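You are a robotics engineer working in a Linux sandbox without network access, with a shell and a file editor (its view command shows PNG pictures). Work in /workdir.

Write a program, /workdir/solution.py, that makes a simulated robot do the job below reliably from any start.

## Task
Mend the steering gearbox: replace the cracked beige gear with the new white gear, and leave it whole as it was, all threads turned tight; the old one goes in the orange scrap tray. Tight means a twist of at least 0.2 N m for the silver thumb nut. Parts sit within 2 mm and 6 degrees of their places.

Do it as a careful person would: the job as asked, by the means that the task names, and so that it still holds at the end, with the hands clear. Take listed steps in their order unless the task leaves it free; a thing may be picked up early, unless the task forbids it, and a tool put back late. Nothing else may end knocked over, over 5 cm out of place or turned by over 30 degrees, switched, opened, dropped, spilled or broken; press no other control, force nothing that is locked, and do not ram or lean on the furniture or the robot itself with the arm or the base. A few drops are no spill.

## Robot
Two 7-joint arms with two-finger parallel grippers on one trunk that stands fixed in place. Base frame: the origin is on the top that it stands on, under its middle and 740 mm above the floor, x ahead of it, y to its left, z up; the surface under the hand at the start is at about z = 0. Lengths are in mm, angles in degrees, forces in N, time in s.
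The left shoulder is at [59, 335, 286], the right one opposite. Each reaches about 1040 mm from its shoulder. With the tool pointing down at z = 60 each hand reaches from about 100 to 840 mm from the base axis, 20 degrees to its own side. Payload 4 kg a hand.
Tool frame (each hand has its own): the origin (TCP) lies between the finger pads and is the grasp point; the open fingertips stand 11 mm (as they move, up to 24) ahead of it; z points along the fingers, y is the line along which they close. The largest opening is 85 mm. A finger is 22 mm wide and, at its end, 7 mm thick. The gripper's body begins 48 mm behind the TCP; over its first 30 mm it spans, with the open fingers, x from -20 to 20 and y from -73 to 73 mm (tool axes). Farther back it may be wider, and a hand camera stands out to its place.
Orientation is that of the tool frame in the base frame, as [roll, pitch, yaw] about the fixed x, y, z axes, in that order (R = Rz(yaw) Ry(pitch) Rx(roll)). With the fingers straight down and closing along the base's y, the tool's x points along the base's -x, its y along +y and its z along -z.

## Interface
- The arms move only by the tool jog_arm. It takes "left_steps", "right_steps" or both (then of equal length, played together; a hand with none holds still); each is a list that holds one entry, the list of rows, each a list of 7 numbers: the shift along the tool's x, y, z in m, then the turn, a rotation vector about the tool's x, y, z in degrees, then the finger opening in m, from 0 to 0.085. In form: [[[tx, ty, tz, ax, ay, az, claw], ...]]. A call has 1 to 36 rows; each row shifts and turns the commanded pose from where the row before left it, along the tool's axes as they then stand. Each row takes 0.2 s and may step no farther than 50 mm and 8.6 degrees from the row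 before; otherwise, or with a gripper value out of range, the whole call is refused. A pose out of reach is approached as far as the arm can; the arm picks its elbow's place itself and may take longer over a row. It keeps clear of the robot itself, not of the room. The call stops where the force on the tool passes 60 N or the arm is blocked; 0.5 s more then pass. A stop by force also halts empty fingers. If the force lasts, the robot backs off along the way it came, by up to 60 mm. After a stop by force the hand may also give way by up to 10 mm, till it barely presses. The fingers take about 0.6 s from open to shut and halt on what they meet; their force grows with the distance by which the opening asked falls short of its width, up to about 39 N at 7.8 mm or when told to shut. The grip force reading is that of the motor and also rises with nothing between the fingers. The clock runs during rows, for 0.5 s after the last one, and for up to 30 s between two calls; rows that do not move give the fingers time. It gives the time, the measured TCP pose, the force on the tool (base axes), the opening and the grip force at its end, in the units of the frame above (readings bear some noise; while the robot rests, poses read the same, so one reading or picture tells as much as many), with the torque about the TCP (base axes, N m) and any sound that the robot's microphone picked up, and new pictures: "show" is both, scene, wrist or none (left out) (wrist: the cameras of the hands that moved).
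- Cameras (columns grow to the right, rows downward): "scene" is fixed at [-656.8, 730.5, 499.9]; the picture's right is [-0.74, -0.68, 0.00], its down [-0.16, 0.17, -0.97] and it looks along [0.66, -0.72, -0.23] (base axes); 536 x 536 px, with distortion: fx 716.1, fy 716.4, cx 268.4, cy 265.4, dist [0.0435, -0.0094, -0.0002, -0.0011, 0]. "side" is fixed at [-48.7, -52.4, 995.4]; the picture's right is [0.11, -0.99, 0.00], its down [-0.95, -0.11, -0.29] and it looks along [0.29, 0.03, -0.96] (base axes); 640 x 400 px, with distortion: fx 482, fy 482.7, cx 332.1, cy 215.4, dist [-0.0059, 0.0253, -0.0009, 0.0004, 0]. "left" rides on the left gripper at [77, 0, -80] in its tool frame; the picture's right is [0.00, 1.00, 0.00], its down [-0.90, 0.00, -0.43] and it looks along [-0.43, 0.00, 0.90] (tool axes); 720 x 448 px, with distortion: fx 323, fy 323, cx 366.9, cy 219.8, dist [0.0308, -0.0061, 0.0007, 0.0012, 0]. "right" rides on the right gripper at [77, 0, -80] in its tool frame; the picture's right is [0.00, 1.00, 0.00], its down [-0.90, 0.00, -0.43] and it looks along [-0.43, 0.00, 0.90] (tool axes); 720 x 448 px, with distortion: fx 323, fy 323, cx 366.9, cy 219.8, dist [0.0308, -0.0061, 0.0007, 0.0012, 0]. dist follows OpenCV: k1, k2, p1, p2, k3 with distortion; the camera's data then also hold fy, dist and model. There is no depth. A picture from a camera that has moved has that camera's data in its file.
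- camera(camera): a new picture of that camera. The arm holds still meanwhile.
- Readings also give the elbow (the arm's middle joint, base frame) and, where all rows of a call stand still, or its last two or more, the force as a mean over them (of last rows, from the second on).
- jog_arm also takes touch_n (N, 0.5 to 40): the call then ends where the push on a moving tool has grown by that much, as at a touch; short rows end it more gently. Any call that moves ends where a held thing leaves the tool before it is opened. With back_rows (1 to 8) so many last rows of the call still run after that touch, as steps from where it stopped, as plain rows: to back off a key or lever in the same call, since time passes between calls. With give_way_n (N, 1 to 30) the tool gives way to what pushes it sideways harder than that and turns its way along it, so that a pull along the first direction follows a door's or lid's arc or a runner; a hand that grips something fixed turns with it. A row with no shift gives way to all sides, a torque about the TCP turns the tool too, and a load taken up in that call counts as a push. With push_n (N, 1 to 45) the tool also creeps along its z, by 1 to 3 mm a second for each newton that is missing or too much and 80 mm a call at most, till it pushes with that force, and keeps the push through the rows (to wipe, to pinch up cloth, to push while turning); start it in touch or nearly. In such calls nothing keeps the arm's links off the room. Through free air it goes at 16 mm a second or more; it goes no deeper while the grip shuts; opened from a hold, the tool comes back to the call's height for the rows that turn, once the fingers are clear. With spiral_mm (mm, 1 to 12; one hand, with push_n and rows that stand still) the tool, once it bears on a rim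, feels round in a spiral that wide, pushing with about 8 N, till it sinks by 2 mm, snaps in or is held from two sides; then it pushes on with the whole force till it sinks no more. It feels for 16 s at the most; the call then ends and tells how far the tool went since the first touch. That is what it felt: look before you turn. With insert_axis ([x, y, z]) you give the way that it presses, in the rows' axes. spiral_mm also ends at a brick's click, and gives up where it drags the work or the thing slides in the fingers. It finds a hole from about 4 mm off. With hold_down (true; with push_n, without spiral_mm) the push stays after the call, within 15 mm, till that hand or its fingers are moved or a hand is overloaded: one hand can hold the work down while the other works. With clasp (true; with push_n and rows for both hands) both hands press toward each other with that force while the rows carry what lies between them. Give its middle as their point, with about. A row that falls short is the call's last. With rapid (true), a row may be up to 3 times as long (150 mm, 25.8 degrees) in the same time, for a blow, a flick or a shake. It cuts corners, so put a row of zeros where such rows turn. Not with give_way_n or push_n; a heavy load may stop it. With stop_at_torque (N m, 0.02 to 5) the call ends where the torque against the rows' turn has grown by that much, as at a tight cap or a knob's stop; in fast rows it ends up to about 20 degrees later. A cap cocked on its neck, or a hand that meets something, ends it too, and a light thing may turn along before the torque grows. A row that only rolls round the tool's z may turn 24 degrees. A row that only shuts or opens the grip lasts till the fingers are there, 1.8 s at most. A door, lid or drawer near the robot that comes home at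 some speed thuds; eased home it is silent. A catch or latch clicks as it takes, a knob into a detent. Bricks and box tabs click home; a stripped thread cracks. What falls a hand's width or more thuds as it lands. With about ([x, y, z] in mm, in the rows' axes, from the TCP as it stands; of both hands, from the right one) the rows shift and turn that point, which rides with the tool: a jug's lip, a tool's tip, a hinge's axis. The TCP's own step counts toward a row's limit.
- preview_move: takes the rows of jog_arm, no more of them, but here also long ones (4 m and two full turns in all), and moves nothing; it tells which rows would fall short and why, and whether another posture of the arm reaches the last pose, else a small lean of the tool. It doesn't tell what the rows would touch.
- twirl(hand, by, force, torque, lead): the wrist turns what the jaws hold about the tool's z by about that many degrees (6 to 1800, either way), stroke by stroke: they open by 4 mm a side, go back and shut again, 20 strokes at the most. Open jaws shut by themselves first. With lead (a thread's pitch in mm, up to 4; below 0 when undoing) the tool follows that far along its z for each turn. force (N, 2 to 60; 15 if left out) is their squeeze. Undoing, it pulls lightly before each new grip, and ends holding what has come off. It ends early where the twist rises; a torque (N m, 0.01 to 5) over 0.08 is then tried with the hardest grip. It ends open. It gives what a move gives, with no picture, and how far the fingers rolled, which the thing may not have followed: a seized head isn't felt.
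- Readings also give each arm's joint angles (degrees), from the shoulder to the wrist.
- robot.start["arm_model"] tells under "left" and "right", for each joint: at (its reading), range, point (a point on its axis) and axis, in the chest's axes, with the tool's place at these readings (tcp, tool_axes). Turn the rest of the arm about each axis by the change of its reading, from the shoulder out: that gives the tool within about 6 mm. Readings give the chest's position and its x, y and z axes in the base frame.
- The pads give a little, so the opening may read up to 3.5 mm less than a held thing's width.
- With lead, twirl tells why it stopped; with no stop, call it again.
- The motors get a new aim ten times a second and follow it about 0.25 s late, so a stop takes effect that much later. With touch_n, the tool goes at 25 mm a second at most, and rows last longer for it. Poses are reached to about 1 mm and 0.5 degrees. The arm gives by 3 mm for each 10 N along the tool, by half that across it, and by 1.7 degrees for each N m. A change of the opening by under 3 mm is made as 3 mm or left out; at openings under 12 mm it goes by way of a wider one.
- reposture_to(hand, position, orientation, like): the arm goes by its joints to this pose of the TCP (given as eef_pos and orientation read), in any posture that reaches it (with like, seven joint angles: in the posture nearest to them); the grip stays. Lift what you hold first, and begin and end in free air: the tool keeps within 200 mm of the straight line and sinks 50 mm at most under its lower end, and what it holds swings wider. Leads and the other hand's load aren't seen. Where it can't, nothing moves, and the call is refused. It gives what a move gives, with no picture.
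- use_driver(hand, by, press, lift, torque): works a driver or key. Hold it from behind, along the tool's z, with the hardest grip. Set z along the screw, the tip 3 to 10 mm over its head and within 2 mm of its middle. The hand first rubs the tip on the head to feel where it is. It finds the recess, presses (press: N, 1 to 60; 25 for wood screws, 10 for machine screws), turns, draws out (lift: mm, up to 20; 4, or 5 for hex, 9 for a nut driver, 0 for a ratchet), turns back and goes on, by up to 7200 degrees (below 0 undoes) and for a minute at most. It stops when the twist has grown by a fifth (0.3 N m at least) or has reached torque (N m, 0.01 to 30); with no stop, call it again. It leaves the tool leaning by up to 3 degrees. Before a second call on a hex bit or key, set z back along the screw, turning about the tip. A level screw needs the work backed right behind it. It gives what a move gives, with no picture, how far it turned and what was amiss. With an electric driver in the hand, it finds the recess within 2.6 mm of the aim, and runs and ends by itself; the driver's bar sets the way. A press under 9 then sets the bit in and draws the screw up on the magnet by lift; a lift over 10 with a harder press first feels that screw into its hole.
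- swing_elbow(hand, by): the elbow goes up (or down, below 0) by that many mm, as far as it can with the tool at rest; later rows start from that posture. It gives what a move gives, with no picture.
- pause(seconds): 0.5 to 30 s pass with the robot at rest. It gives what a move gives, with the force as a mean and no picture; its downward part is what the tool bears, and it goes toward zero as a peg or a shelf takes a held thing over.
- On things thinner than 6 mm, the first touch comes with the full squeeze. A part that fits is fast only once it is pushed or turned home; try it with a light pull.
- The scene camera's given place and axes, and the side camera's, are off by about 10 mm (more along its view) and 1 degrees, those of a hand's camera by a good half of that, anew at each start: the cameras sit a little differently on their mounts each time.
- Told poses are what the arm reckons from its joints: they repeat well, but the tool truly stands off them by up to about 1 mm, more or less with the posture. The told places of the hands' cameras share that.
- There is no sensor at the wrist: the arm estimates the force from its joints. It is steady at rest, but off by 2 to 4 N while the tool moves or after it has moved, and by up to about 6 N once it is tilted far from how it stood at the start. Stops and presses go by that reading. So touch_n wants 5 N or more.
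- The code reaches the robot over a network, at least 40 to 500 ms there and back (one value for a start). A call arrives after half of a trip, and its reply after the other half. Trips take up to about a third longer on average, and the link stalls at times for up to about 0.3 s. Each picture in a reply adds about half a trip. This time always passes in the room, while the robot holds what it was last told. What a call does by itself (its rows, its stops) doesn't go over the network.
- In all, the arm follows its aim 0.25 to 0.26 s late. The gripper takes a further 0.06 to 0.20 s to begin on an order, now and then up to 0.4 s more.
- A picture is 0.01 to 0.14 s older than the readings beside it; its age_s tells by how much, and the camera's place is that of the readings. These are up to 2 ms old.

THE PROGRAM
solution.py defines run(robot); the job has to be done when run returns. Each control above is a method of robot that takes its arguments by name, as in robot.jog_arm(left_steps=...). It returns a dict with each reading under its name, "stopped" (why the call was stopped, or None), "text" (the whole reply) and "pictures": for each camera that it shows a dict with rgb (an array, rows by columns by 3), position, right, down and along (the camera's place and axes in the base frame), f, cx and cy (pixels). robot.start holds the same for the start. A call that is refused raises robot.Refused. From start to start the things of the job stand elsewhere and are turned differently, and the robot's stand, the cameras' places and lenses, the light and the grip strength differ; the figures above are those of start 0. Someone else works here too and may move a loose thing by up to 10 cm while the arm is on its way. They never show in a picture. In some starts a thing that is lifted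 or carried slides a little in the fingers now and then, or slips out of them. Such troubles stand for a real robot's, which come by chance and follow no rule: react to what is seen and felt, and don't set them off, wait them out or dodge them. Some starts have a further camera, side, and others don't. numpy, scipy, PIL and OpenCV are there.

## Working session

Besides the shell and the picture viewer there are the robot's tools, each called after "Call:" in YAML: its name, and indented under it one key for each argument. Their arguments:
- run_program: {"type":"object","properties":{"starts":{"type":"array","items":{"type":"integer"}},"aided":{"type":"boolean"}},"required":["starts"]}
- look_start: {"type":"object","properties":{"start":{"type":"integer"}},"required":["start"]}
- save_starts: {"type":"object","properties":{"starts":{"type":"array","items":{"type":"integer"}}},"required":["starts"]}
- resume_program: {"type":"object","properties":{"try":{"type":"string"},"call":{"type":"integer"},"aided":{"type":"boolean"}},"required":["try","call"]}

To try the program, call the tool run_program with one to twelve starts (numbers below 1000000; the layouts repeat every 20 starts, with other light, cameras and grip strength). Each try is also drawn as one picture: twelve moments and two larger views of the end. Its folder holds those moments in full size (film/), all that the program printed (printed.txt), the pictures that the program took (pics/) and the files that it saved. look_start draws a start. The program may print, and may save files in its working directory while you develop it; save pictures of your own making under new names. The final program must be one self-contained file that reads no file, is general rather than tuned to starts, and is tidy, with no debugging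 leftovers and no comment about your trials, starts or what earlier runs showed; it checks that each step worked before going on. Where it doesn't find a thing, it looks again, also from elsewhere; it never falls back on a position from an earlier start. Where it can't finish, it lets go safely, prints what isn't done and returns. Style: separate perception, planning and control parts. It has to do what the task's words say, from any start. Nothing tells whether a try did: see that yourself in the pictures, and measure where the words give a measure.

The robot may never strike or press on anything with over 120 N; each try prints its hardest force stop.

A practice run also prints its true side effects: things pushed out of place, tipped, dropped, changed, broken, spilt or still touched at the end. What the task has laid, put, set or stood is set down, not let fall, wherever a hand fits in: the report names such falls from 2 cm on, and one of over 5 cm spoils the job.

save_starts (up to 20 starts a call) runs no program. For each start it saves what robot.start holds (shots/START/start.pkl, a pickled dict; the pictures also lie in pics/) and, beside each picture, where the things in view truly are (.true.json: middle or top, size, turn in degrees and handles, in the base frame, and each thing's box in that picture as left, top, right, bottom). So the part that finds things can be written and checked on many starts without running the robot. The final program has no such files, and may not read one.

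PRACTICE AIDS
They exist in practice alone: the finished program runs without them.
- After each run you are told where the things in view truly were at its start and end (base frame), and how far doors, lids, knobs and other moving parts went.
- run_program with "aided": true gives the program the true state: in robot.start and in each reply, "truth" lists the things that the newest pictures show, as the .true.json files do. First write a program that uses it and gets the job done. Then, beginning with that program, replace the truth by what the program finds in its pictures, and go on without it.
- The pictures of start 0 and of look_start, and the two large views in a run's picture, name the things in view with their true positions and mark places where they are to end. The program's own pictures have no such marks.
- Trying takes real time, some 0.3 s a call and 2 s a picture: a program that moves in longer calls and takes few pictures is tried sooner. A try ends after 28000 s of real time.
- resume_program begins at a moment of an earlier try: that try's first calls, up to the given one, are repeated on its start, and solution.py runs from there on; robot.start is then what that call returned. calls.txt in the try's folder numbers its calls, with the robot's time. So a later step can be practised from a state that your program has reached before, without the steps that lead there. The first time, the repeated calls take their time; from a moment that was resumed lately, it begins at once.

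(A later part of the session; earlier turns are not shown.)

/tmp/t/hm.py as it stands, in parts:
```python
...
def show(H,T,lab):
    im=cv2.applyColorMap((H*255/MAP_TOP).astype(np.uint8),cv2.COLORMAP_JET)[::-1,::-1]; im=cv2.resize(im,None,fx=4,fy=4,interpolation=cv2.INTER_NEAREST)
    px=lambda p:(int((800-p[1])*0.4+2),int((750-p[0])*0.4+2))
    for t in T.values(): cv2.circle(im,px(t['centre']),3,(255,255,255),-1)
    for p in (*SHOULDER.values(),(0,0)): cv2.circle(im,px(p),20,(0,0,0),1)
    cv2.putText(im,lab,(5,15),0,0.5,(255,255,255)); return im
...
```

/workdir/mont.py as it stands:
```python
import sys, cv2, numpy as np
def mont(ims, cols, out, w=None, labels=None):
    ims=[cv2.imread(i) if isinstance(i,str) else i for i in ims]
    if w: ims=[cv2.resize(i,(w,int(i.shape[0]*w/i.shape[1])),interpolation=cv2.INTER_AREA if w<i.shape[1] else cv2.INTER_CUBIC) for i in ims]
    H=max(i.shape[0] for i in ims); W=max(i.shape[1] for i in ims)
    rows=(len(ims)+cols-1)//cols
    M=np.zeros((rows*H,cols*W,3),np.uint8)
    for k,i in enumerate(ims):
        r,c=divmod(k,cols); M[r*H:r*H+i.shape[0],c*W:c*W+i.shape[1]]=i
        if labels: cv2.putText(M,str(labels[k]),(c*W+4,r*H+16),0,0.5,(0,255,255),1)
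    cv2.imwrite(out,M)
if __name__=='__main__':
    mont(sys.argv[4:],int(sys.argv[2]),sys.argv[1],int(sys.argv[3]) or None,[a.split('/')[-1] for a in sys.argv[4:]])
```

View /workdir/v/a.png

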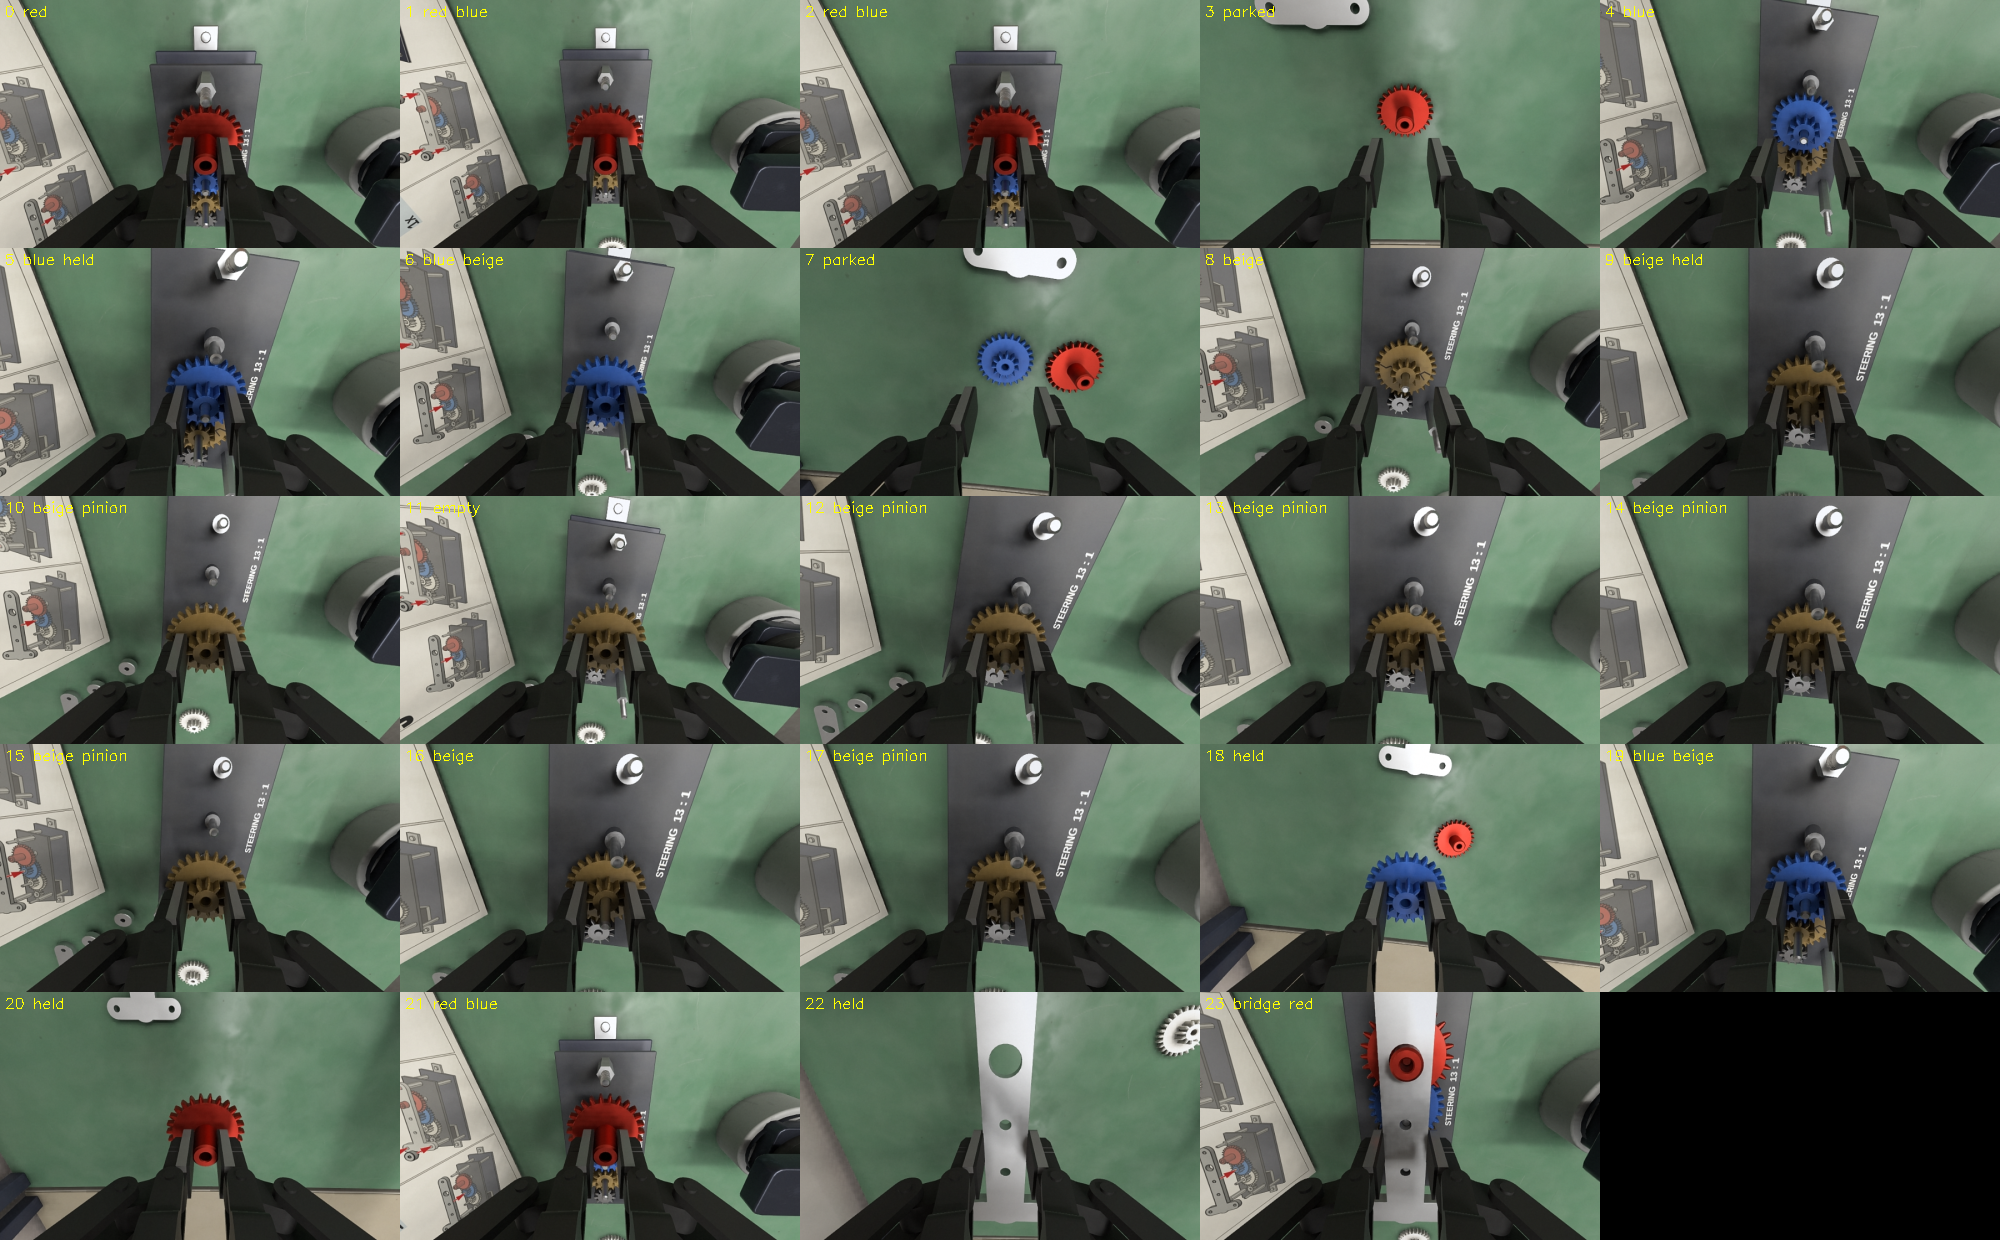

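```bash
cd /tmp/t; sed -i "s/for t in T.values(): cv2/for t in [t for t in T.values() if 'centre' in t]: cv2/" hm.py; python3 hm.py 007_start3 007_start9 007_start11 007_start18
```

```text
== 007_start3 {'name': 'orange scrap tray', 'centre': [150.0, -140.0, 15.0], 'size': [140.0, 110.0, 30.0], 'yaw': -90.0, 'tilt': 0, 'foot_top_z': [0.0, 30.0]}
0.07978582382202148
left 6 [(0.38, [194.0, -196.0], np.float64(44.0))] 0.5
left 16 [(0.78, [159.0, -111.0], np.float64(164.0))] 0.5
left 22 [(0.34, [189.0, -137.0], np.float64(56.0)), (0.3, [152.0, -120.0], np.float64(92.0))] 0.5
right 4 [(0.66, [150.0, -126.0], np.float64(0.0))] 0.6
right 10 [(0.83, [169.0, -144.0], np.float64(88.0))] 0.5
right 33 [(0.59, [155.0, -120.0], np.float64(92.0))] 0.5
right 35 [(0.56, [161.0, -118.0], np.float64(96.0)), (0.51, [176.0, -151.0], np.float64(92.0))] 0.5
right 37 [(0.81, [154.0, -118.0], np.float64(92.0))] 0.5
== 007_start9 {'name': 'orange scrap tray', 'centre': [200.0, -290.0, 15.0], 'size': [140.0, 110.0, 30.0], 'yaw': -90.0, 'tilt': 0, 'foot_top_z': [0.0, 30.0]}
0.07519006729125977
left 6 [(0.65, [200.0, -265.0], np.float64(0.0)), (0.64, [200.0, -310.0], np.float64(0.0))] 0.4
left 16 [(0.72, [208.0, -250.0], np.float64(160.0))] 0.4
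left 22 [(0.39, [202.0, -270.0], np.float64(96.0)), (0.37, [232.0, -288.0], np.float64(56.0))] 0.4
right 0 [(0.26, [274.0, -296.0], np.float64(92.0))] 0.4
right 4 [(0.69, [212.0, -286.0], np.float64(92.0))] 0.4
right 10 [(0.73, [216.0, -287.0], np.float64(88.0))] 0.4
right 12 [(0.65, [211.0, -316.0], np.float64(0.0)), (0.5, [211.0, -279.0], np.float64(88.0))] 0.4
== 007_start11 {'name': 'orange scrap tray', 'centre': [116.0, -136.0, 15.0], 'size': [140.0, 110.0, 30.0], 'yaw': -31.0, 'tilt': 0, 'foot_top_z': [0.0, 30.0]}
0.07756471633911133
left 6 [(0.38, [178.0, -177.0], np.float64(48.0))] 0.5
left 16 [(0.68, [118.0, -142.0], np.float64(148.0))] 0.5
left 20 [(0.48, [82.0, -110.0], np.float64(60.0))] 0.4
left 22 [(0.59, [118.0, -135.0], np.float64(156.0)), (0.38, [173.0, -155.0], np.float64(88.0))] 0.5
right 4 [(0.31, [155.0, -130.0], np.float64(160.0))] 0.5
right 10 [(0.64, [135.0, -151.0], np.float64(56.0))] 0.5
right 28 [(0.63, [92.0, -116.0], np.float64(56.0))] 0.4
right 30 [(0.66, [114.0, -135.0], np.float64(156.0))] 0.5
right 32 [(0.53, [111.0, -141.0], np.float64(148.0)), (0.42, [141.0, -151.0], np.float64(80.0))] 0.4
right 34 [(0.63, [118.0, -138.0], np.float64(148.0))] 0.4
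== 007_start18 {'name': 'orange scrap tray', 'centre': [300.0, -590.0, 15.0], 'size': [140.0, 110.0, 30.0], 'yaw': -90.0, 'tilt': 0, 'foot_top_z': [0.0, 30.0]}
0.09643959999084473
left 16 [(0.34, [324.0, -506.0], np.float64(156.0))] 0.5
left 22 [(0.66, [303.0, -602.0], np.float64(88.0)), (0.62, [303.0, -572.0], np.float64(88.0))] 0.5
right 0 [(0.97, [299.0, -591.0], np.float64(88.0))] 0.5
right 4 [(0.71, [299.0, -592.0], np.float64(92.0))] 0.5
right 10 [(0.65, [298.0, -560.0], np.float64(172.0))] 0.5
right 12 [(0.74, [305.0, -586.0], np.float64(92.0))] 0.5
right 33 [(0.39, [251.0, -548.0], np.float64(56.0))] 0.5
right 35 [(0.64, [302.0, -604.0], np.float64(88.0)), (0.57, [302.0, -577.0], np.float64(88.0))] 0.4
right 37 [(0.68, [302.0, -574.0], np.float64(92.0)), (0.62, [302.0, -602.0], np.float64(92.0))] 0.5
```

View /workdir/v/a.png

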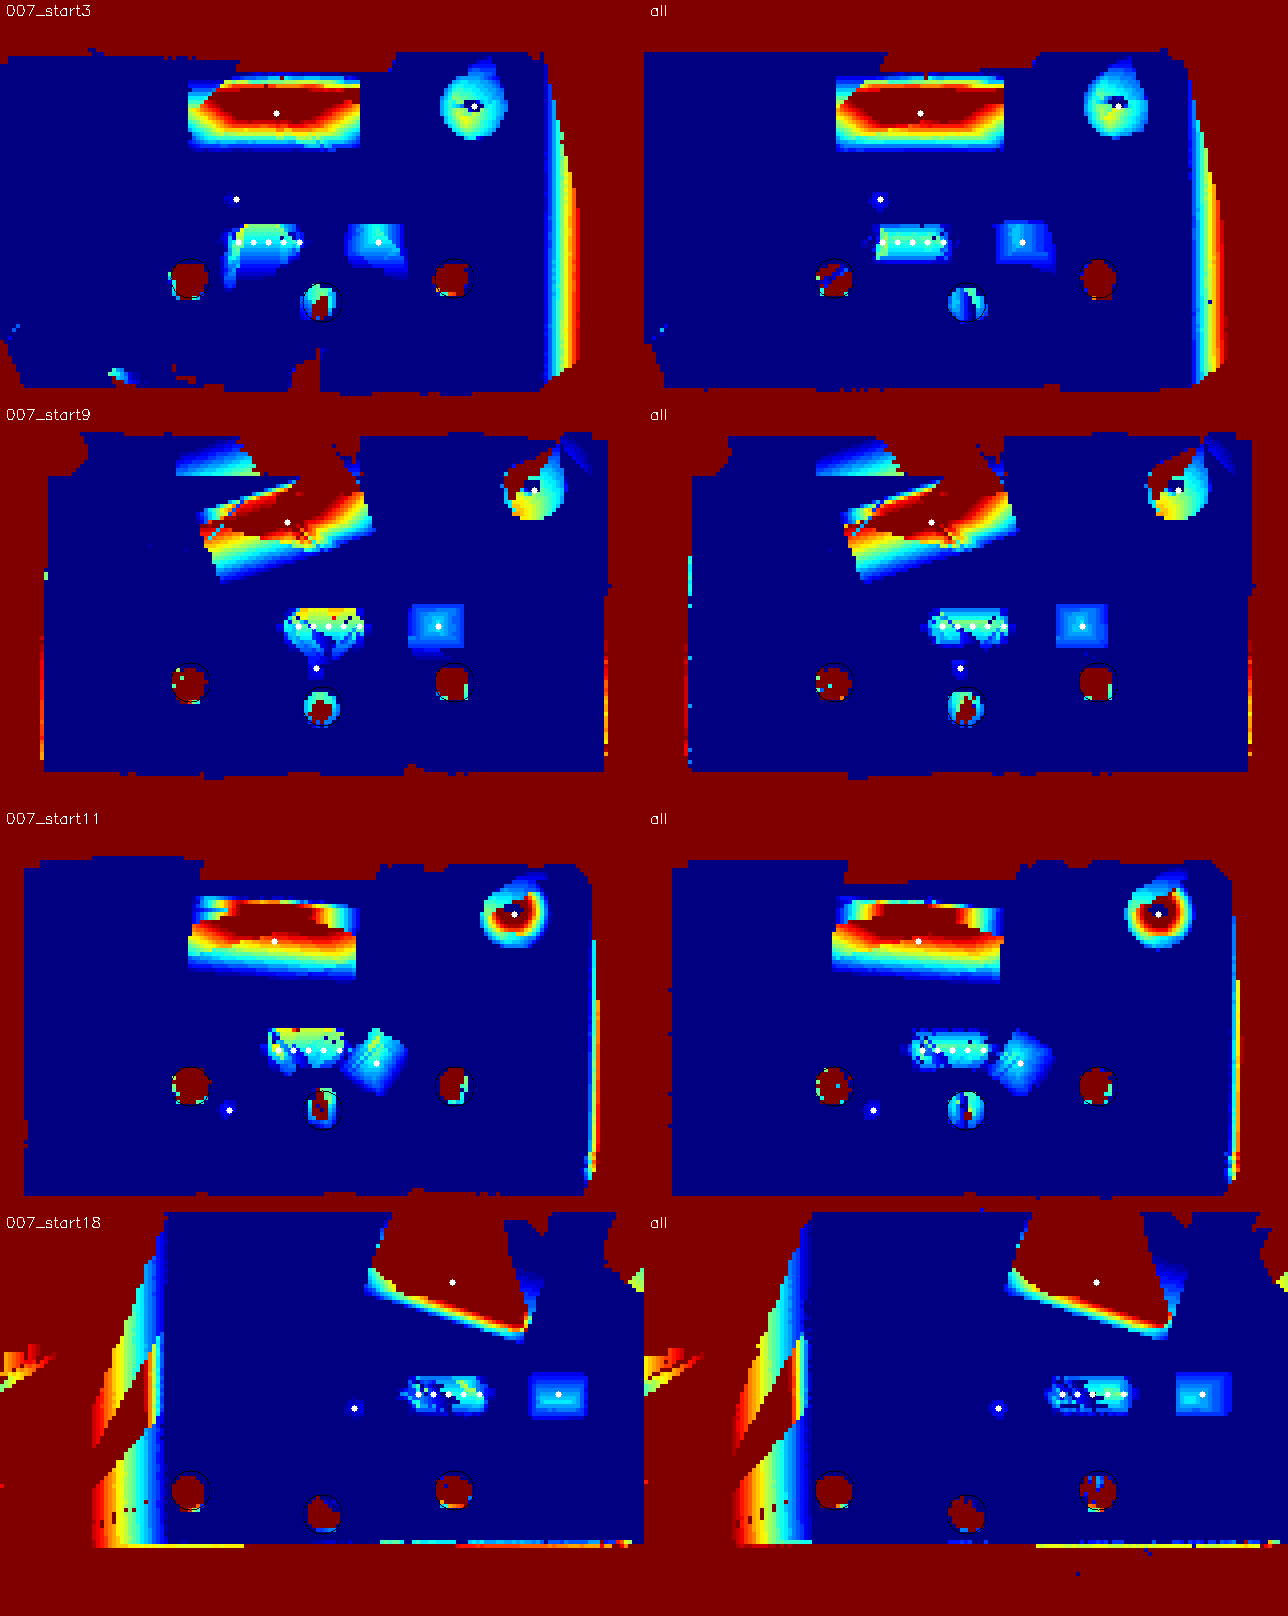

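```bash
cd /workdir; sed -n '/^def run/,$p' runs/006_start0/solution.py | head -70; grep -n "def roll" -A8 runs/006_start0/solution.py; cut -c1-220 runs/006_start0/printed.txt | head -70; python3 mont.py v/a.png 3 536 shots/{1,5,10,4,18,2}/pics/*scene.png
```

```text
def run(robot):
    d=Dev(robot)
    def strokes(n,z,a=270,**k):
        for i in range(n):
            m=12
            rows=[[0,0,0,0,0,0,0]]+[[0,0,a/360/m/1000,0,0,a/m,0]]*m+[[0,0,0,0,0,0,.034]]
            dz=d.pose()[0][2]-z; z-=a/360
            d.jog(rows+[[0,0,dz/m/1000*0.7,0,0,-a/m,.034]]*m,**k); d.claw=34; d.say('stroke')
            if d.last['stopped']: return True
    d.grip(36); d.move([232,62,132],340); d.roll(-90); d.fine([232,62,132])
    strokes(6,132); d.truth('nut'); d.grip(0)
    for i in range(26):
        d.roll(10,0.028,still=2)
        if i%3==2: d.truth('nut')
    print(d.last['text'])
    d.grip(36); d.truth('nut')
    d.move([232,62,175]); d.move([300,150,175],180); d.fine([300,150,31]); d.grip(0); d.move([300,150,175]); d.move([168,62,175],300); d.roll(-120); d.fine([168,62,150]); d.rel([0,0,-20],step=2,touch_n=6); d.truth('nut')
    d.jog([[0,0,0,0,0,20,0]]*13,push_n=5); d.say('pushturn'); d.grip(34); d.roll(-260); d.truth('nut')
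    strokes(9,136,stop_at_torque=0.3); d.truth('nut'); d.claw=0
    d.grip(0,3)
    for i in range(4): d.roll(3,still=2)
    d.truth('nut')
    d.grip(36); d.move([168,62,128],270)
    d.last=robot.twirl(hand='left',by=90,torque=0.4,lead=1.0); print(d.last['text'][-300:]); d.say('twirl'); d.truth('nut')
43:    def roll(s,a,dz=0,astep=20,still=0,**k):
44-        n=int(np.ceil(abs(a)/astep))
45-        s.jog([[0,0,dz/n/1000,0,0,a/n,s.claw/1000]]*n+[[0,0,0,0,0,0,s.claw/1000]]*still,**k); s.say('roll %s'%a)
46-    def grip(s,w,n=1,**k):
47-        s.claw=w; s.jog([[0,0,0,0,0,0,w/1000]]*n,**k); s.say('grip %s'%w)
48-    def F(s): return np.array(s.last[s.h+'_ft_force'])
49-    def say(s,tag):
50-        l=s.last;h=s.h
51-        o=l[h+'_orientation']; o=[round((o[0])%360-180,1),o[1],o[2]]
603 grip 36 -> p[231.9,62.3,129.1] o[0.0,-0.1,-59.8] F[-0.4,0.3,-0.2] Tz-0.02 w36.0 g0.1 q[113,42,86,127,-50,61,61]  
604 move [232  62 132] -> p[233.1,61.6,131.6] o[0.0,0.2,-20.1] F[0.5,0.7,0.3] Tz-0.1 w36.0 g0.1 q[113,43,87,126,-50,63,22]  
607 roll -90 -> p[232.8,61.3,131.6] o[-0.1,0.1,69.7] F[-1.1,-0.8,-0.5] Tz-0.05 w36.0 g0.0 q[113,43,87,126,-50,63,-68]  
   fine [232.  62. 132.] [[-0.8, 0.6], [0.0, -0.1]] [-0.6  0.5  0. ]
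616 stroke -> p[231.9,61.5,131.1] o[0.0,-0.1,70.0] F[-0.5,0.7,1.3] Tz-0.07 w34.1 g0.2 q[113,39,83,126,-47,59,-72]  
625 stroke -> p[231.9,61.9,129.3] o[-0.2,0.0,69.9] F[0.3,0.5,0.0] Tz0.02 w34.1 g0.0 q[113,43,87,127,-50,62,-68]  
633 stroke -> p[231.7,61.4,129.8] o[-0.1,-0.2,70.2] F[-0.7,0.2,0.4] Tz-0.05 w34.1 g0.0 q[114,43,87,126,-50,62,-69]  
641 stroke -> p[231.7,62.2,127.7] o[0.0,0.2,70.2] F[0.2,0.3,0.0] Tz-0.03 w34.1 g0.0 q[113,43,87,127,-51,62,-68]  
649 stroke -> p[232.1,61.5,128.2] o[0.0,-0.1,70.0] F[-0.5,0.1,0.0] Tz-0.01 w34.1 g0.1 q[112,40,84,126,-48,59,-71]  
658 stroke -> p[232.2,61.6,127.5] o[0.2,-0.2,69.9] F[0.2,-0.4,-0.6] Tz-0.22 w34.3 g0.0 q[112,41,84,126,-48,60,-71]  
   TRUTH [('thumb', [299.0, 150.0, 8.0], -56.0, 0), ('thumb', [232.0, 62.0, 108.0], -163.0, 0), ('thumb', [350.0, 201.0, 8.0], -57.0, 0)]
659 grip 0 -> p[232.3,61.7,127.5] o[0.3,-0.2,69.9] F[-0.7,-0.6,0.3] Tz-0.24 w24.5 g39.1 q[112,41,84,126,-48,60,-71]  
660 roll 10 -> p[232.2,61.7,127.4] o[0.2,-0.2,59.7] F[-0.5,0.3,-0.5] Tz-0.07 w24.5 g38.5 q[112,38,81,126,-47,57,-63]  
661 roll 10 -> p[232.1,61.8,127.4] o[0.1,-0.2,50.0] F[-0.2,0.5,2.1] Tz-0.16 w24.5 g38.4 q[111,36,78,126,-45,55,-55]  
662 roll 10 -> p[232.2,61.8,127.4] o[0.1,0.1,39.8] F[0.2,-0.4,0.3] Tz-0.1 w24.5 g38.8 q[110,35,76,126,-44,54,-47]  
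   TRUTH [('thumb', [299.0, 150.0, 8.0], -56.0, 0), ('thumb', [232.0, 62.0, 108.0], 166.0, 0), ('thumb', [350.0, 201.0, 8.0], -57.0, 0)]
664 roll 10 -> p[232.2,61.8,127.3] o[0.1,0.1,29.9] F[-0.5,0.0,-0.3] Tz-0.01 w24.5 g38.8 q[109,33,74,126,-42,52,-39]  
665 roll 10 -> p[232.1,61.9,127.3] o[0.1,0.0,19.8] F[0.6,0.0,-0.4] Tz-0.07 w24.5 g38.6 q[108,31,70,126,-39,50,-32]  
666 roll 10 -> p[232.1,61.9,127.3] o[0.1,0.0,9.9] F[-1.1,1.2,0.7] Tz-0.2 w24.5 g38.8 q[107,30,68,126,-38,48,-24]  
   TRUTH [('thumb', [299.0, 150.0, 8.0], -56.0, 0), ('thumb', [232.0, 62.0, 108.0], 136.0, 0), ('thumb', [350.0, 201.0, 8.0], -57.0, 0)]
667 roll 10 -> p[232.1,61.9,127.3] o[0.1,0.0,0.1] F[0.0,-1.0,0.0] Tz-0.15 w24.5 g38.6 q[105,28,65,126,-36,47,-17]  
668 roll 10 -> p[232.1,61.9,127.2] o[0.1,0.0,-10.3] F[-0.7,-0.5,0.4] Tz-0.04 w24.5 g38.9 q[103,27,62,126,-33,46,-9]  
669 roll 10 -> p[232.1,62.0,127.2] o[0.1,0.0,-20.1] F[-0.2,0.7,0.2] Tz0.06 w24.5 g38.4 q[102,26,60,126,-32,45,-1]  
   TRUTH [('thumb', [299.0, 150.0, 8.0], -56.0, 0), ('thumb', [232.0, 62.0, 108.0], 106.0, 0), ('thumb', [350.0, 201.0, 8.0], -57.0, 0)]
671 roll 10 -> p[232.1,62.0,127.2] o[0.1,0.0,-30.0] F[0.3,0.9,0.0] Tz0.02 w24.5 g38.9 q[100,24,56,126,-30,44,6]  
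672 roll 10 -> p[232.1,62.0,127.2] o[0.1,0.0,-40.2] F[0.0,-0.3,1.6] Tz0.03 w24.5 g38.7 q[98,23,53,126,-28,43,14]  
673 roll 10 -> p[232.1,62.0,127.1] o[0.1,0.0,-50.1] F[0.8,1.8,-0.2] Tz0.03 w24.5 g38.8 q[97,23,51,126,-27,42,23]  
   TRUTH [('thumb', [299.0, 150.0, 8.0], -56.0, 0), ('thumb', [232.0, 62.0, 108.0], 76.0, 0), ('thumb', [350.0, 201.0, 8.0], -57.0, 0)]
674 roll 10 -> p[232.2,62.1,127.1] o[0.1,0.0,-60.2] F[0.6,-0.3,0.3] Tz-0.05 w24.5 g38.7 q[94,22,48,126,-25,41,30]  
675 roll 10 -> p[232.2,62.1,127.1] o[0.1,0.0,-70.1] F[1.0,0.8,-0.8] Tz0.11 w24.5 g39.3 q[92,21,44,126,-23,41,38]  
676 roll 10 -> p[232.2,62.1,127.1] o[0.1,0.0,-80.0] F[-0.4,-0.4,0.0] Tz-0.11 w24.5 g38.7 q[90,20,41,126,-21,40,46]  
   TRUTH [('thumb', [299.0, 150.0, 8.0], -56.0, 0), ('thumb', [232.0, 62.0, 108.0], 46.0, 0), ('thumb', [350.0, 201.0, 8.0], -57.0, 0)]
678 roll 10 -> p[232.2,62.1,127.1] o[0.1,0.0,-89.8] F[-0.2,0.9,1.4] Tz0.11 w24.5 g38.4 q[89,20,40,126,-20,40,55]  
679 roll 10 -> p[232.0,62.3,126.8] o[0.2,0.0,-99.5] F[-0.9,0.6,3.2] Tz0.41 w24.7 g38.6 q[86,20,37,126,-18,39,63]  
680 roll 10 -> p[232.1,62.5,126.7] o[0.2,0.0,-109.8] F[-0.9,2.0,3.2] Tz-0.22 w24.7 g38.8 q[84,19,34,126,-17,39,71]  
   TRUTH [('thumb', [299.0, 150.0, 8.0], -56.0, 0), ('thumb', [232.0, 62.0, 108.0], 29.0, 0), ('thumb', [350.0, 201.0, 8.0], -57.0, 0)]
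681 roll 10 -> p[232.2,62.4,126.6] o[-0.1,-0.2,-119.9] F[0.3,-0.1,1.2] Tz0.2 w24.5 g38.9 q[81,19,30,126,-15,39,80]  
682 roll 10 -> p[232.4,62.5,126.5] o[-0.1,-0.2,-129.7] F[0.3,0.6,0.0] Tz0.28 w24.7 g39.1 q[80,19,29,126,-15,39,90]  
684 roll 10 -> p[232.7,62.2,126.6] o[0.0,-0.2,-139.8] F[-0.6,1.3,2.8] Tz-0.04 w24.5 g39.0 q[78,18,26,126,-13,38,98]  
   TRUTH [('thumb', [299.0, 150.0, 8.0], -56.0, 0), ('thumb', [232.0, 62.0, 108.0], 28.0, 0), ('thumb', [350.0, 201.0, 8.0], -57.0, 0)]
686 roll 10 -> p[231.9,62.0,126.7] o[0.0,-0.1,-150.0] F[2.2,-0.5,-0.3] Tz0.12 w24.7 g38.8 q[76,18,23,126,-12,38,106]  
687 roll 10 -> p[231.7,61.9,126.8] o[0.1,-0.1,-160.1] F[-0.5,1.3,-0.5] Tz0.04 w24.7 g38.3 q[73,18,20,126,-10,38,114]  
688 roll 10 -> p[231.8,61.9,127.0] o[0.0,0.0,-169.7] F[-0.4,1.4,-0.8] Tz0.24 w24.7 g39.0 q[71,18,17,126,-9,38,122]  
   TRUTH [('thumb', [299.0, 150.0, 8.0], -56.0, 0), ('thumb', [232.0, 62.0, 108.0], 27.0, 0), ('thumb', [350.0, 201.0, 8.0], -57.0, 0)]
689 roll 10 -> p[231.9,62.0,127.0] o[0.1,0.2,-179.7] F[3.1,-0.9,1.5] Tz0.11 w24.7 g38.6 q[70,18,16,126,-8,38,131]  
690 roll 10 -> p[231.6,62.0,127.1] o[0.0,0.2,170.1] F[1.2,0.1,-0.6] Tz-0.04 w24.5 g38.7 q[68,18,13,126,-6,37,140]  
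t: 690.4
left_eef_pos: [231.6, 62.0, 127.1]
left_orientation: [-180.0, 0.2, 170.1]
left_ft_force: [1.2, 0.1, -0.6]
left_mean force: [1.06, 0.01, -0.67]
left_wrist_torque: [-0.01, 0.13, -0.04]
left_gripper_width: 24.5
left_grip_force: 38.7
left_joint angles: [67.9, 17.6, 13.3, 125.5, -6.4, 37.3, 139.7]
left_elbow: [112.9, 213.1, 686.1]
right_eef_pos: [412.4, -203.1, 377.8]
right_orientation: [179.9, 0.1, -180.0]
right_ft_force: [0.1, -2.1, -1.4]
right_mean force: [0.09, -1.98, -1.34]
right_wrist_torque: [0.4, 0.08, 0.05]
right_gripper_width: 85.2
right_grip_force: 0.1
right_joint angles: [-28.0, 17.5, -65.2, 83.1, 15.8, 89.3, 143.7]
right_elbow: [162.9, -395.0, 688.9]
left joints allow a turn about the tool's z of: [130.0, -280.0]
chest position: [-0.0, 0.0, 285.8]
chest axes: [[1.0, 0.0, 0.0], [0.0, 1.0, 0.0], [0.0, 0.0, 1.0]]
692 grip 36 -> p[231.6,62.1,126.8] o[-0.2,-0.1,170.0] F[0.2,0.6,0.5] Tz-0.06 w36.5 g0.0 q[68,18,13,125,-6,38,140]  
   TRUTH [('thumb', [299.0, 150.0, 8.0], -56.0, 0), ('thumb', [232.0, 62.0, 108.0], 27.0, 0), ('thumb', [350.0, 201.0, 8.0], -57.0, 0)]
```

View /workdir/v/a.png

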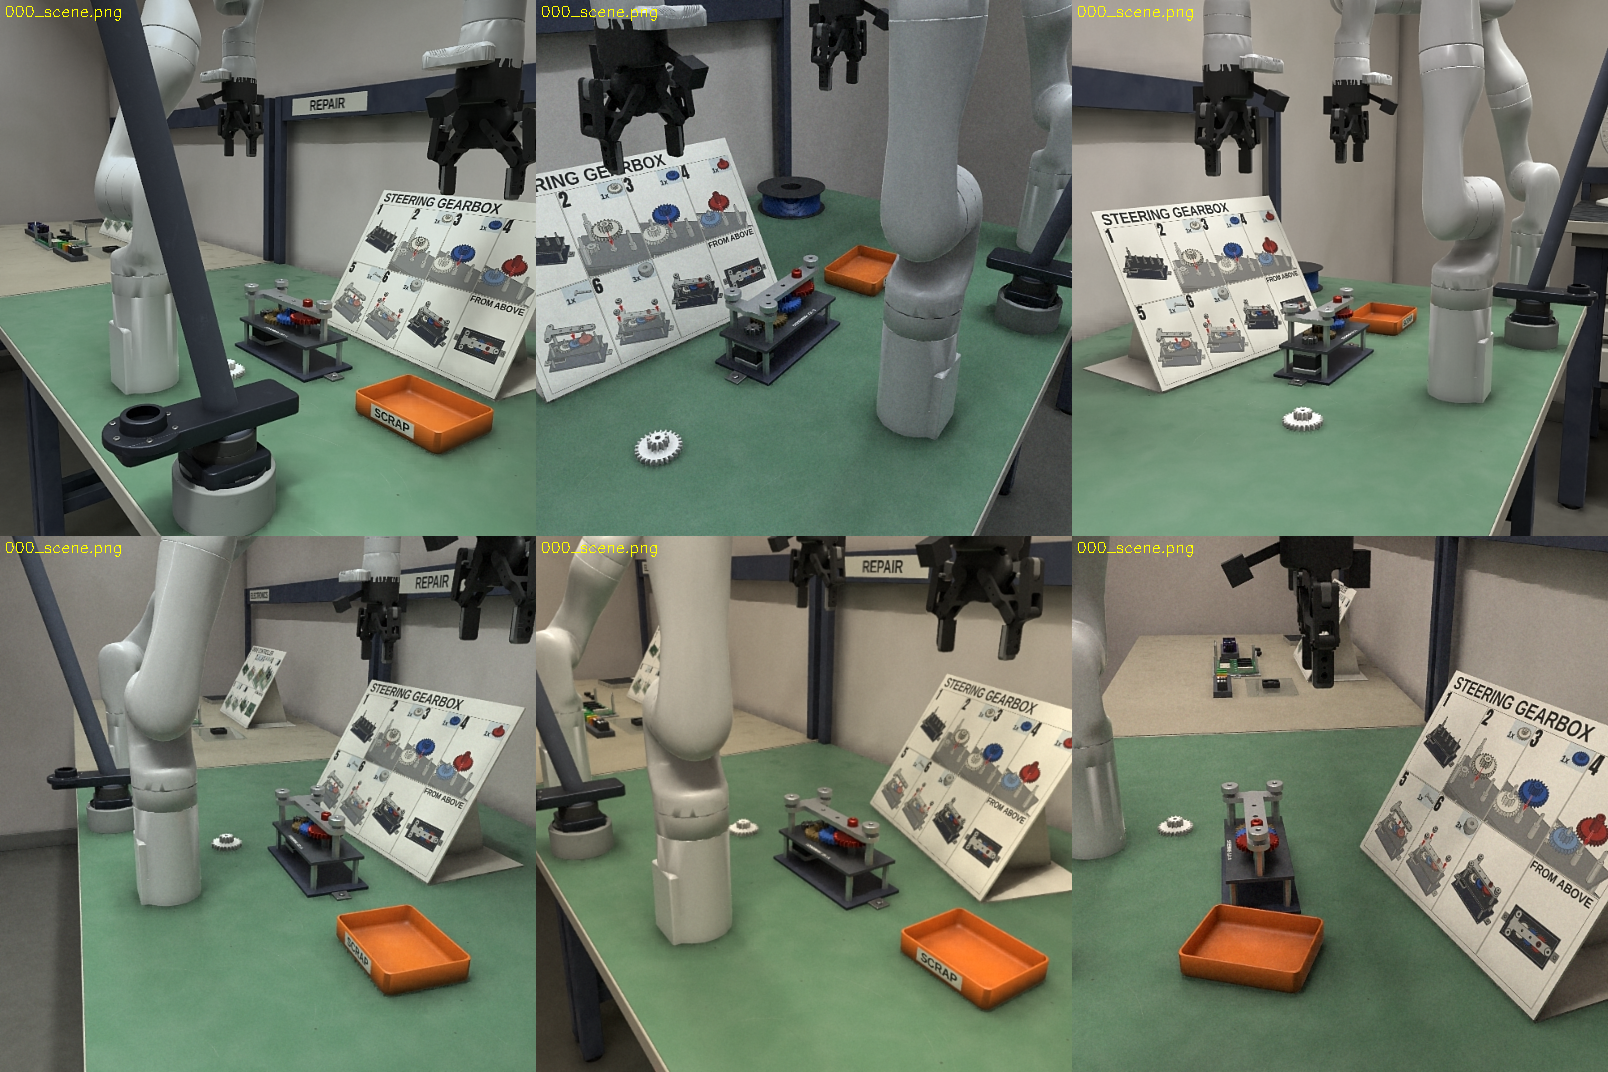

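```bash
cd /workdir; cut -c1-260 runs/006_start0/printed.txt | tail -n +71
```

```text
693 move [232  62 175] -> p[232.2,61.2,172.9] o[0.0,0.0,169.9] F[-0.1,0.3,0.7] Tz-0.07 w36.5 g0.0 q[68,12,13,121,-4,47,137]  
694 move [300 150 175] -> p[300.9,149.7,172.5] o[0.2,-0.2,179.5] F[0.0,-0.1,-0.3] Tz-0.06 w36.5 g0.0 q[53,10,19,124,-5,46,150]  
   fine [300. 150.  31.] [[-0.5, 0.6], [0.4, -0.1], [0.3, 0.0], [-0.5, 0.7], [-0.6, -0.6]] [-0.7  0.5 -0. ]
700 grip 0 -> p[299.6,150.1,28.7] o[0.0,-0.1,-180.0] F[-0.4,0.6,0.5] Tz-0.15 w24.5 g38.8 q[41,32,6,134,-12,15,156]  
702 move [300 150 175] -> p[299.8,149.5,172.8] o[0.0,-0.1,-180.0] F[0.2,-0.1,0.0] Tz-0.1 w24.5 g38.1 q[46,10,10,124,-3,46,146]  
706 move [168  62 175] -> p[168.5,62.0,172.4] o[-0.2,-0.1,-60.3] F[0.5,0.8,0.2] Tz0.07 w24.5 g38.3 q[81,9,15,126,-3,46,-3]  
708 roll -120 -> p[168.3,61.3,173.2] o[0.0,-0.2,59.7] F[0.2,0.7,-0.6] Tz-0.06 w24.5 g39.5 q[133,37,98,127,-41,66,-73]  
   fine [168.  62. 150.] [[-0.6, 0.2], [0.2, -0.3], [-0.1, 0.0]] [-0.3 -0.1  0. ]
712 move [167.7  61.9 130. ] -> p[167.8,61.4,134.7] o[0.0,-0.1,59.6] F[-0.8,0.5,1.3] Tz0.0 w24.5 g38.8 q[128,40,90,131,-47,60,-68] stopped in row 8 (left hand): the force on the tool changed by as much as was asked; the commanded pose now lies on the row's lin
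   TRUTH [('thumb', [168.0, 62.0, 114.0], -177.0, 0), ('thumb', [232.0, 62.0, 108.0], 27.0, 0), ('thumb', [350.0, 201.0, 8.0], -57.0, 0)]
720 pushturn -> p[168.5,61.7,134.1] o[0.0,0.0,159.7] F[0.3,2.6,5.7] Tz0.03 w24.5 g39.1 q[77,14,11,130,-4,37,138]  
721 grip 34 -> p[168.5,61.7,134.0] o[-0.1,0.0,159.5] F[0.8,1.5,0.3] Tz0.01 w34.3 g0.1 q[77,14,11,130,-4,37,138]  
725 roll -260 -> p[168.4,61.6,132.5] o[-0.2,-0.1,60.0] F[0.0,0.8,1.6] Tz0.0 w34.3 g0.1 q[128,45,95,131,-51,65,-64]  
   TRUTH [('thumb', [168.0, 62.0, 113.0], -77.0, 0), ('thumb', [232.0, 62.0, 108.0], 27.0, 0), ('thumb', [350.0, 201.0, 8.0], -57.0, 0)]
733 stroke -> p[168.2,61.3,134.4] o[-0.1,-0.1,59.8] F[0.2,0.4,0.3] Tz-0.09 w34.3 g0.1 q[128,43,93,131,-50,63,-65]  
742 stroke -> p[168.5,62.3,132.0] o[-0.1,0.0,59.8] F[-0.1,0.9,-0.7] Tz-0.03 w33.6 g0.1 q[127,39,89,131,-48,59,-69]  
750 stroke -> p[168.2,61.6,132.6] o[-0.1,0.0,59.9] F[0.1,0.8,-0.1] Tz0.01 w34.3 g0.0 q[127,35,85,131,-45,55,-73]  
758 stroke -> p[167.7,61.1,132.8] o[-0.2,0.0,60.2] F[0.3,1.1,0.0] Tz0.03 w34.3 g0.1 q[128,40,91,131,-48,60,-68]  
766 stroke -> p[168.1,61.7,131.8] o[0.0,-0.1,60.1] F[-0.2,1.1,0.1] Tz-0.09 w34.3 g0.2 q[127,39,89,131,-48,59,-69]  
775 stroke -> p[168.3,61.8,129.7] o[-0.1,0.0,60.1] F[-0.2,0.8,-0.7] Tz-0.14 w34.3 g0.0 q[127,38,88,131,-47,57,-70]  
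784 stroke -> p[168.2,61.8,130.5] o[0.0,0.2,60.2] F[0.2,0.0,-0.9] Tz-0.05 w34.3 g0.1 q[126,37,86,131,-46,56,-71]  
786 stroke -> p[168.9,61.8,129.8] o[0.2,-0.1,-5.9] F[-0.3,-0.7,0.6] Tz-0.25 w24.5 g39.4 q[98,16,37,130,-16,38,-44] stopped in row 5 (left hand): the torque grew by the amount asked; the commanded pose is now the measured one 
   TRUTH [('thumb', [168.0, 62.0, 108.0], 161.0, 0), ('thumb', [232.0, 62.0, 108.0], 27.0, 0), ('thumb', [350.0, 201.0, 8.0], -57.0, 0)]
788 grip 0 -> p[168.9,61.8,129.8] o[0.2,-0.1,-5.6] F[0.2,0.0,0.7] Tz-0.15 w24.5 g38.7 q[98,16,37,130,-16,38,-44]  
789 roll 3 -> p[168.9,61.8,129.8] o[0.2,-0.2,-8.1] F[0.3,0.7,0.5] Tz-0.03 w24.5 g39.2 q[98,16,37,130,-15,38,-42]  
790 roll 3 -> p[169.0,61.7,129.8] o[0.2,-0.2,-11.1] F[-0.2,-0.3,0.3] Tz0.17 w24.5 g38.5 q[97,16,36,130,-15,38,-40]  
791 roll 3 -> p[169.0,61.6,129.8] o[0.2,-0.2,-14.2] F[-0.7,1.7,4.6] Tz0.21 w24.5 g38.6 q[97,16,35,130,-14,38,-37]  
792 roll 3 -> p[169.1,61.5,129.8] o[0.3,-0.2,-16.9] F[-0.5,-0.2,0.2] Tz0.33 w24.5 g38.7 q[96,16,34,130,-14,37,-35]  
   TRUTH [('thumb', [168.0, 62.0, 108.0], 153.0, 0), ('thumb', [232.0, 62.0, 108.0], 27.0, 0), ('thumb', [350.0, 201.0, 8.0], -57.0, 0)]
793 grip 36 -> p[169.1,61.5,129.8] o[0.3,-0.2,-17.5] F[-1.0,-0.4,0.2] Tz0.05 w36.5 g0.0 q[96,16,34,130,-14,37,-34]  
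796 move [168  62 128] -> p[167.6,61.8,128.4] o[0.1,0.4,-89.8] F[-0.8,0.2,0.1] Tz0.02 w36.5 g0.0 q[82,15,16,130,-6,36,29]  
: [0.26, 0.2, 0.09]
right_gripper_width: 85.2
right_grip_force: 0.0
right_joint angles: [-28.0, 17.5, -65.2, 83.1, 15.8, 89.3, 143.7]
right_elbow: [163.0, -394.9, 688.9]
chest position: [-0.0, 0.0, 285.8]
chest axes: [[1.0, 0.0, 0.0], [0.0, 1.0, 0.0], [0.0, 0.0, 1.0]]
fingers rolled: 90.0
strokes: 2
804 twirl -> p[168.9,62.1,127.5] o[-0.3,0.1,-179.9] F[-0.3,-0.4,0.1] Tz-0.1 w37.2 g0.0 q[46,17,-27,129,13,37,98]  
   TRUTH [('thumb', [168.0, 62.0, 108.0], 147.0, 0), ('thumb', [232.0, 62.0, 108.0], 27.0, 0), ('thumb', [350.0, 201.0, 8.0], -57.0, 0)]
```

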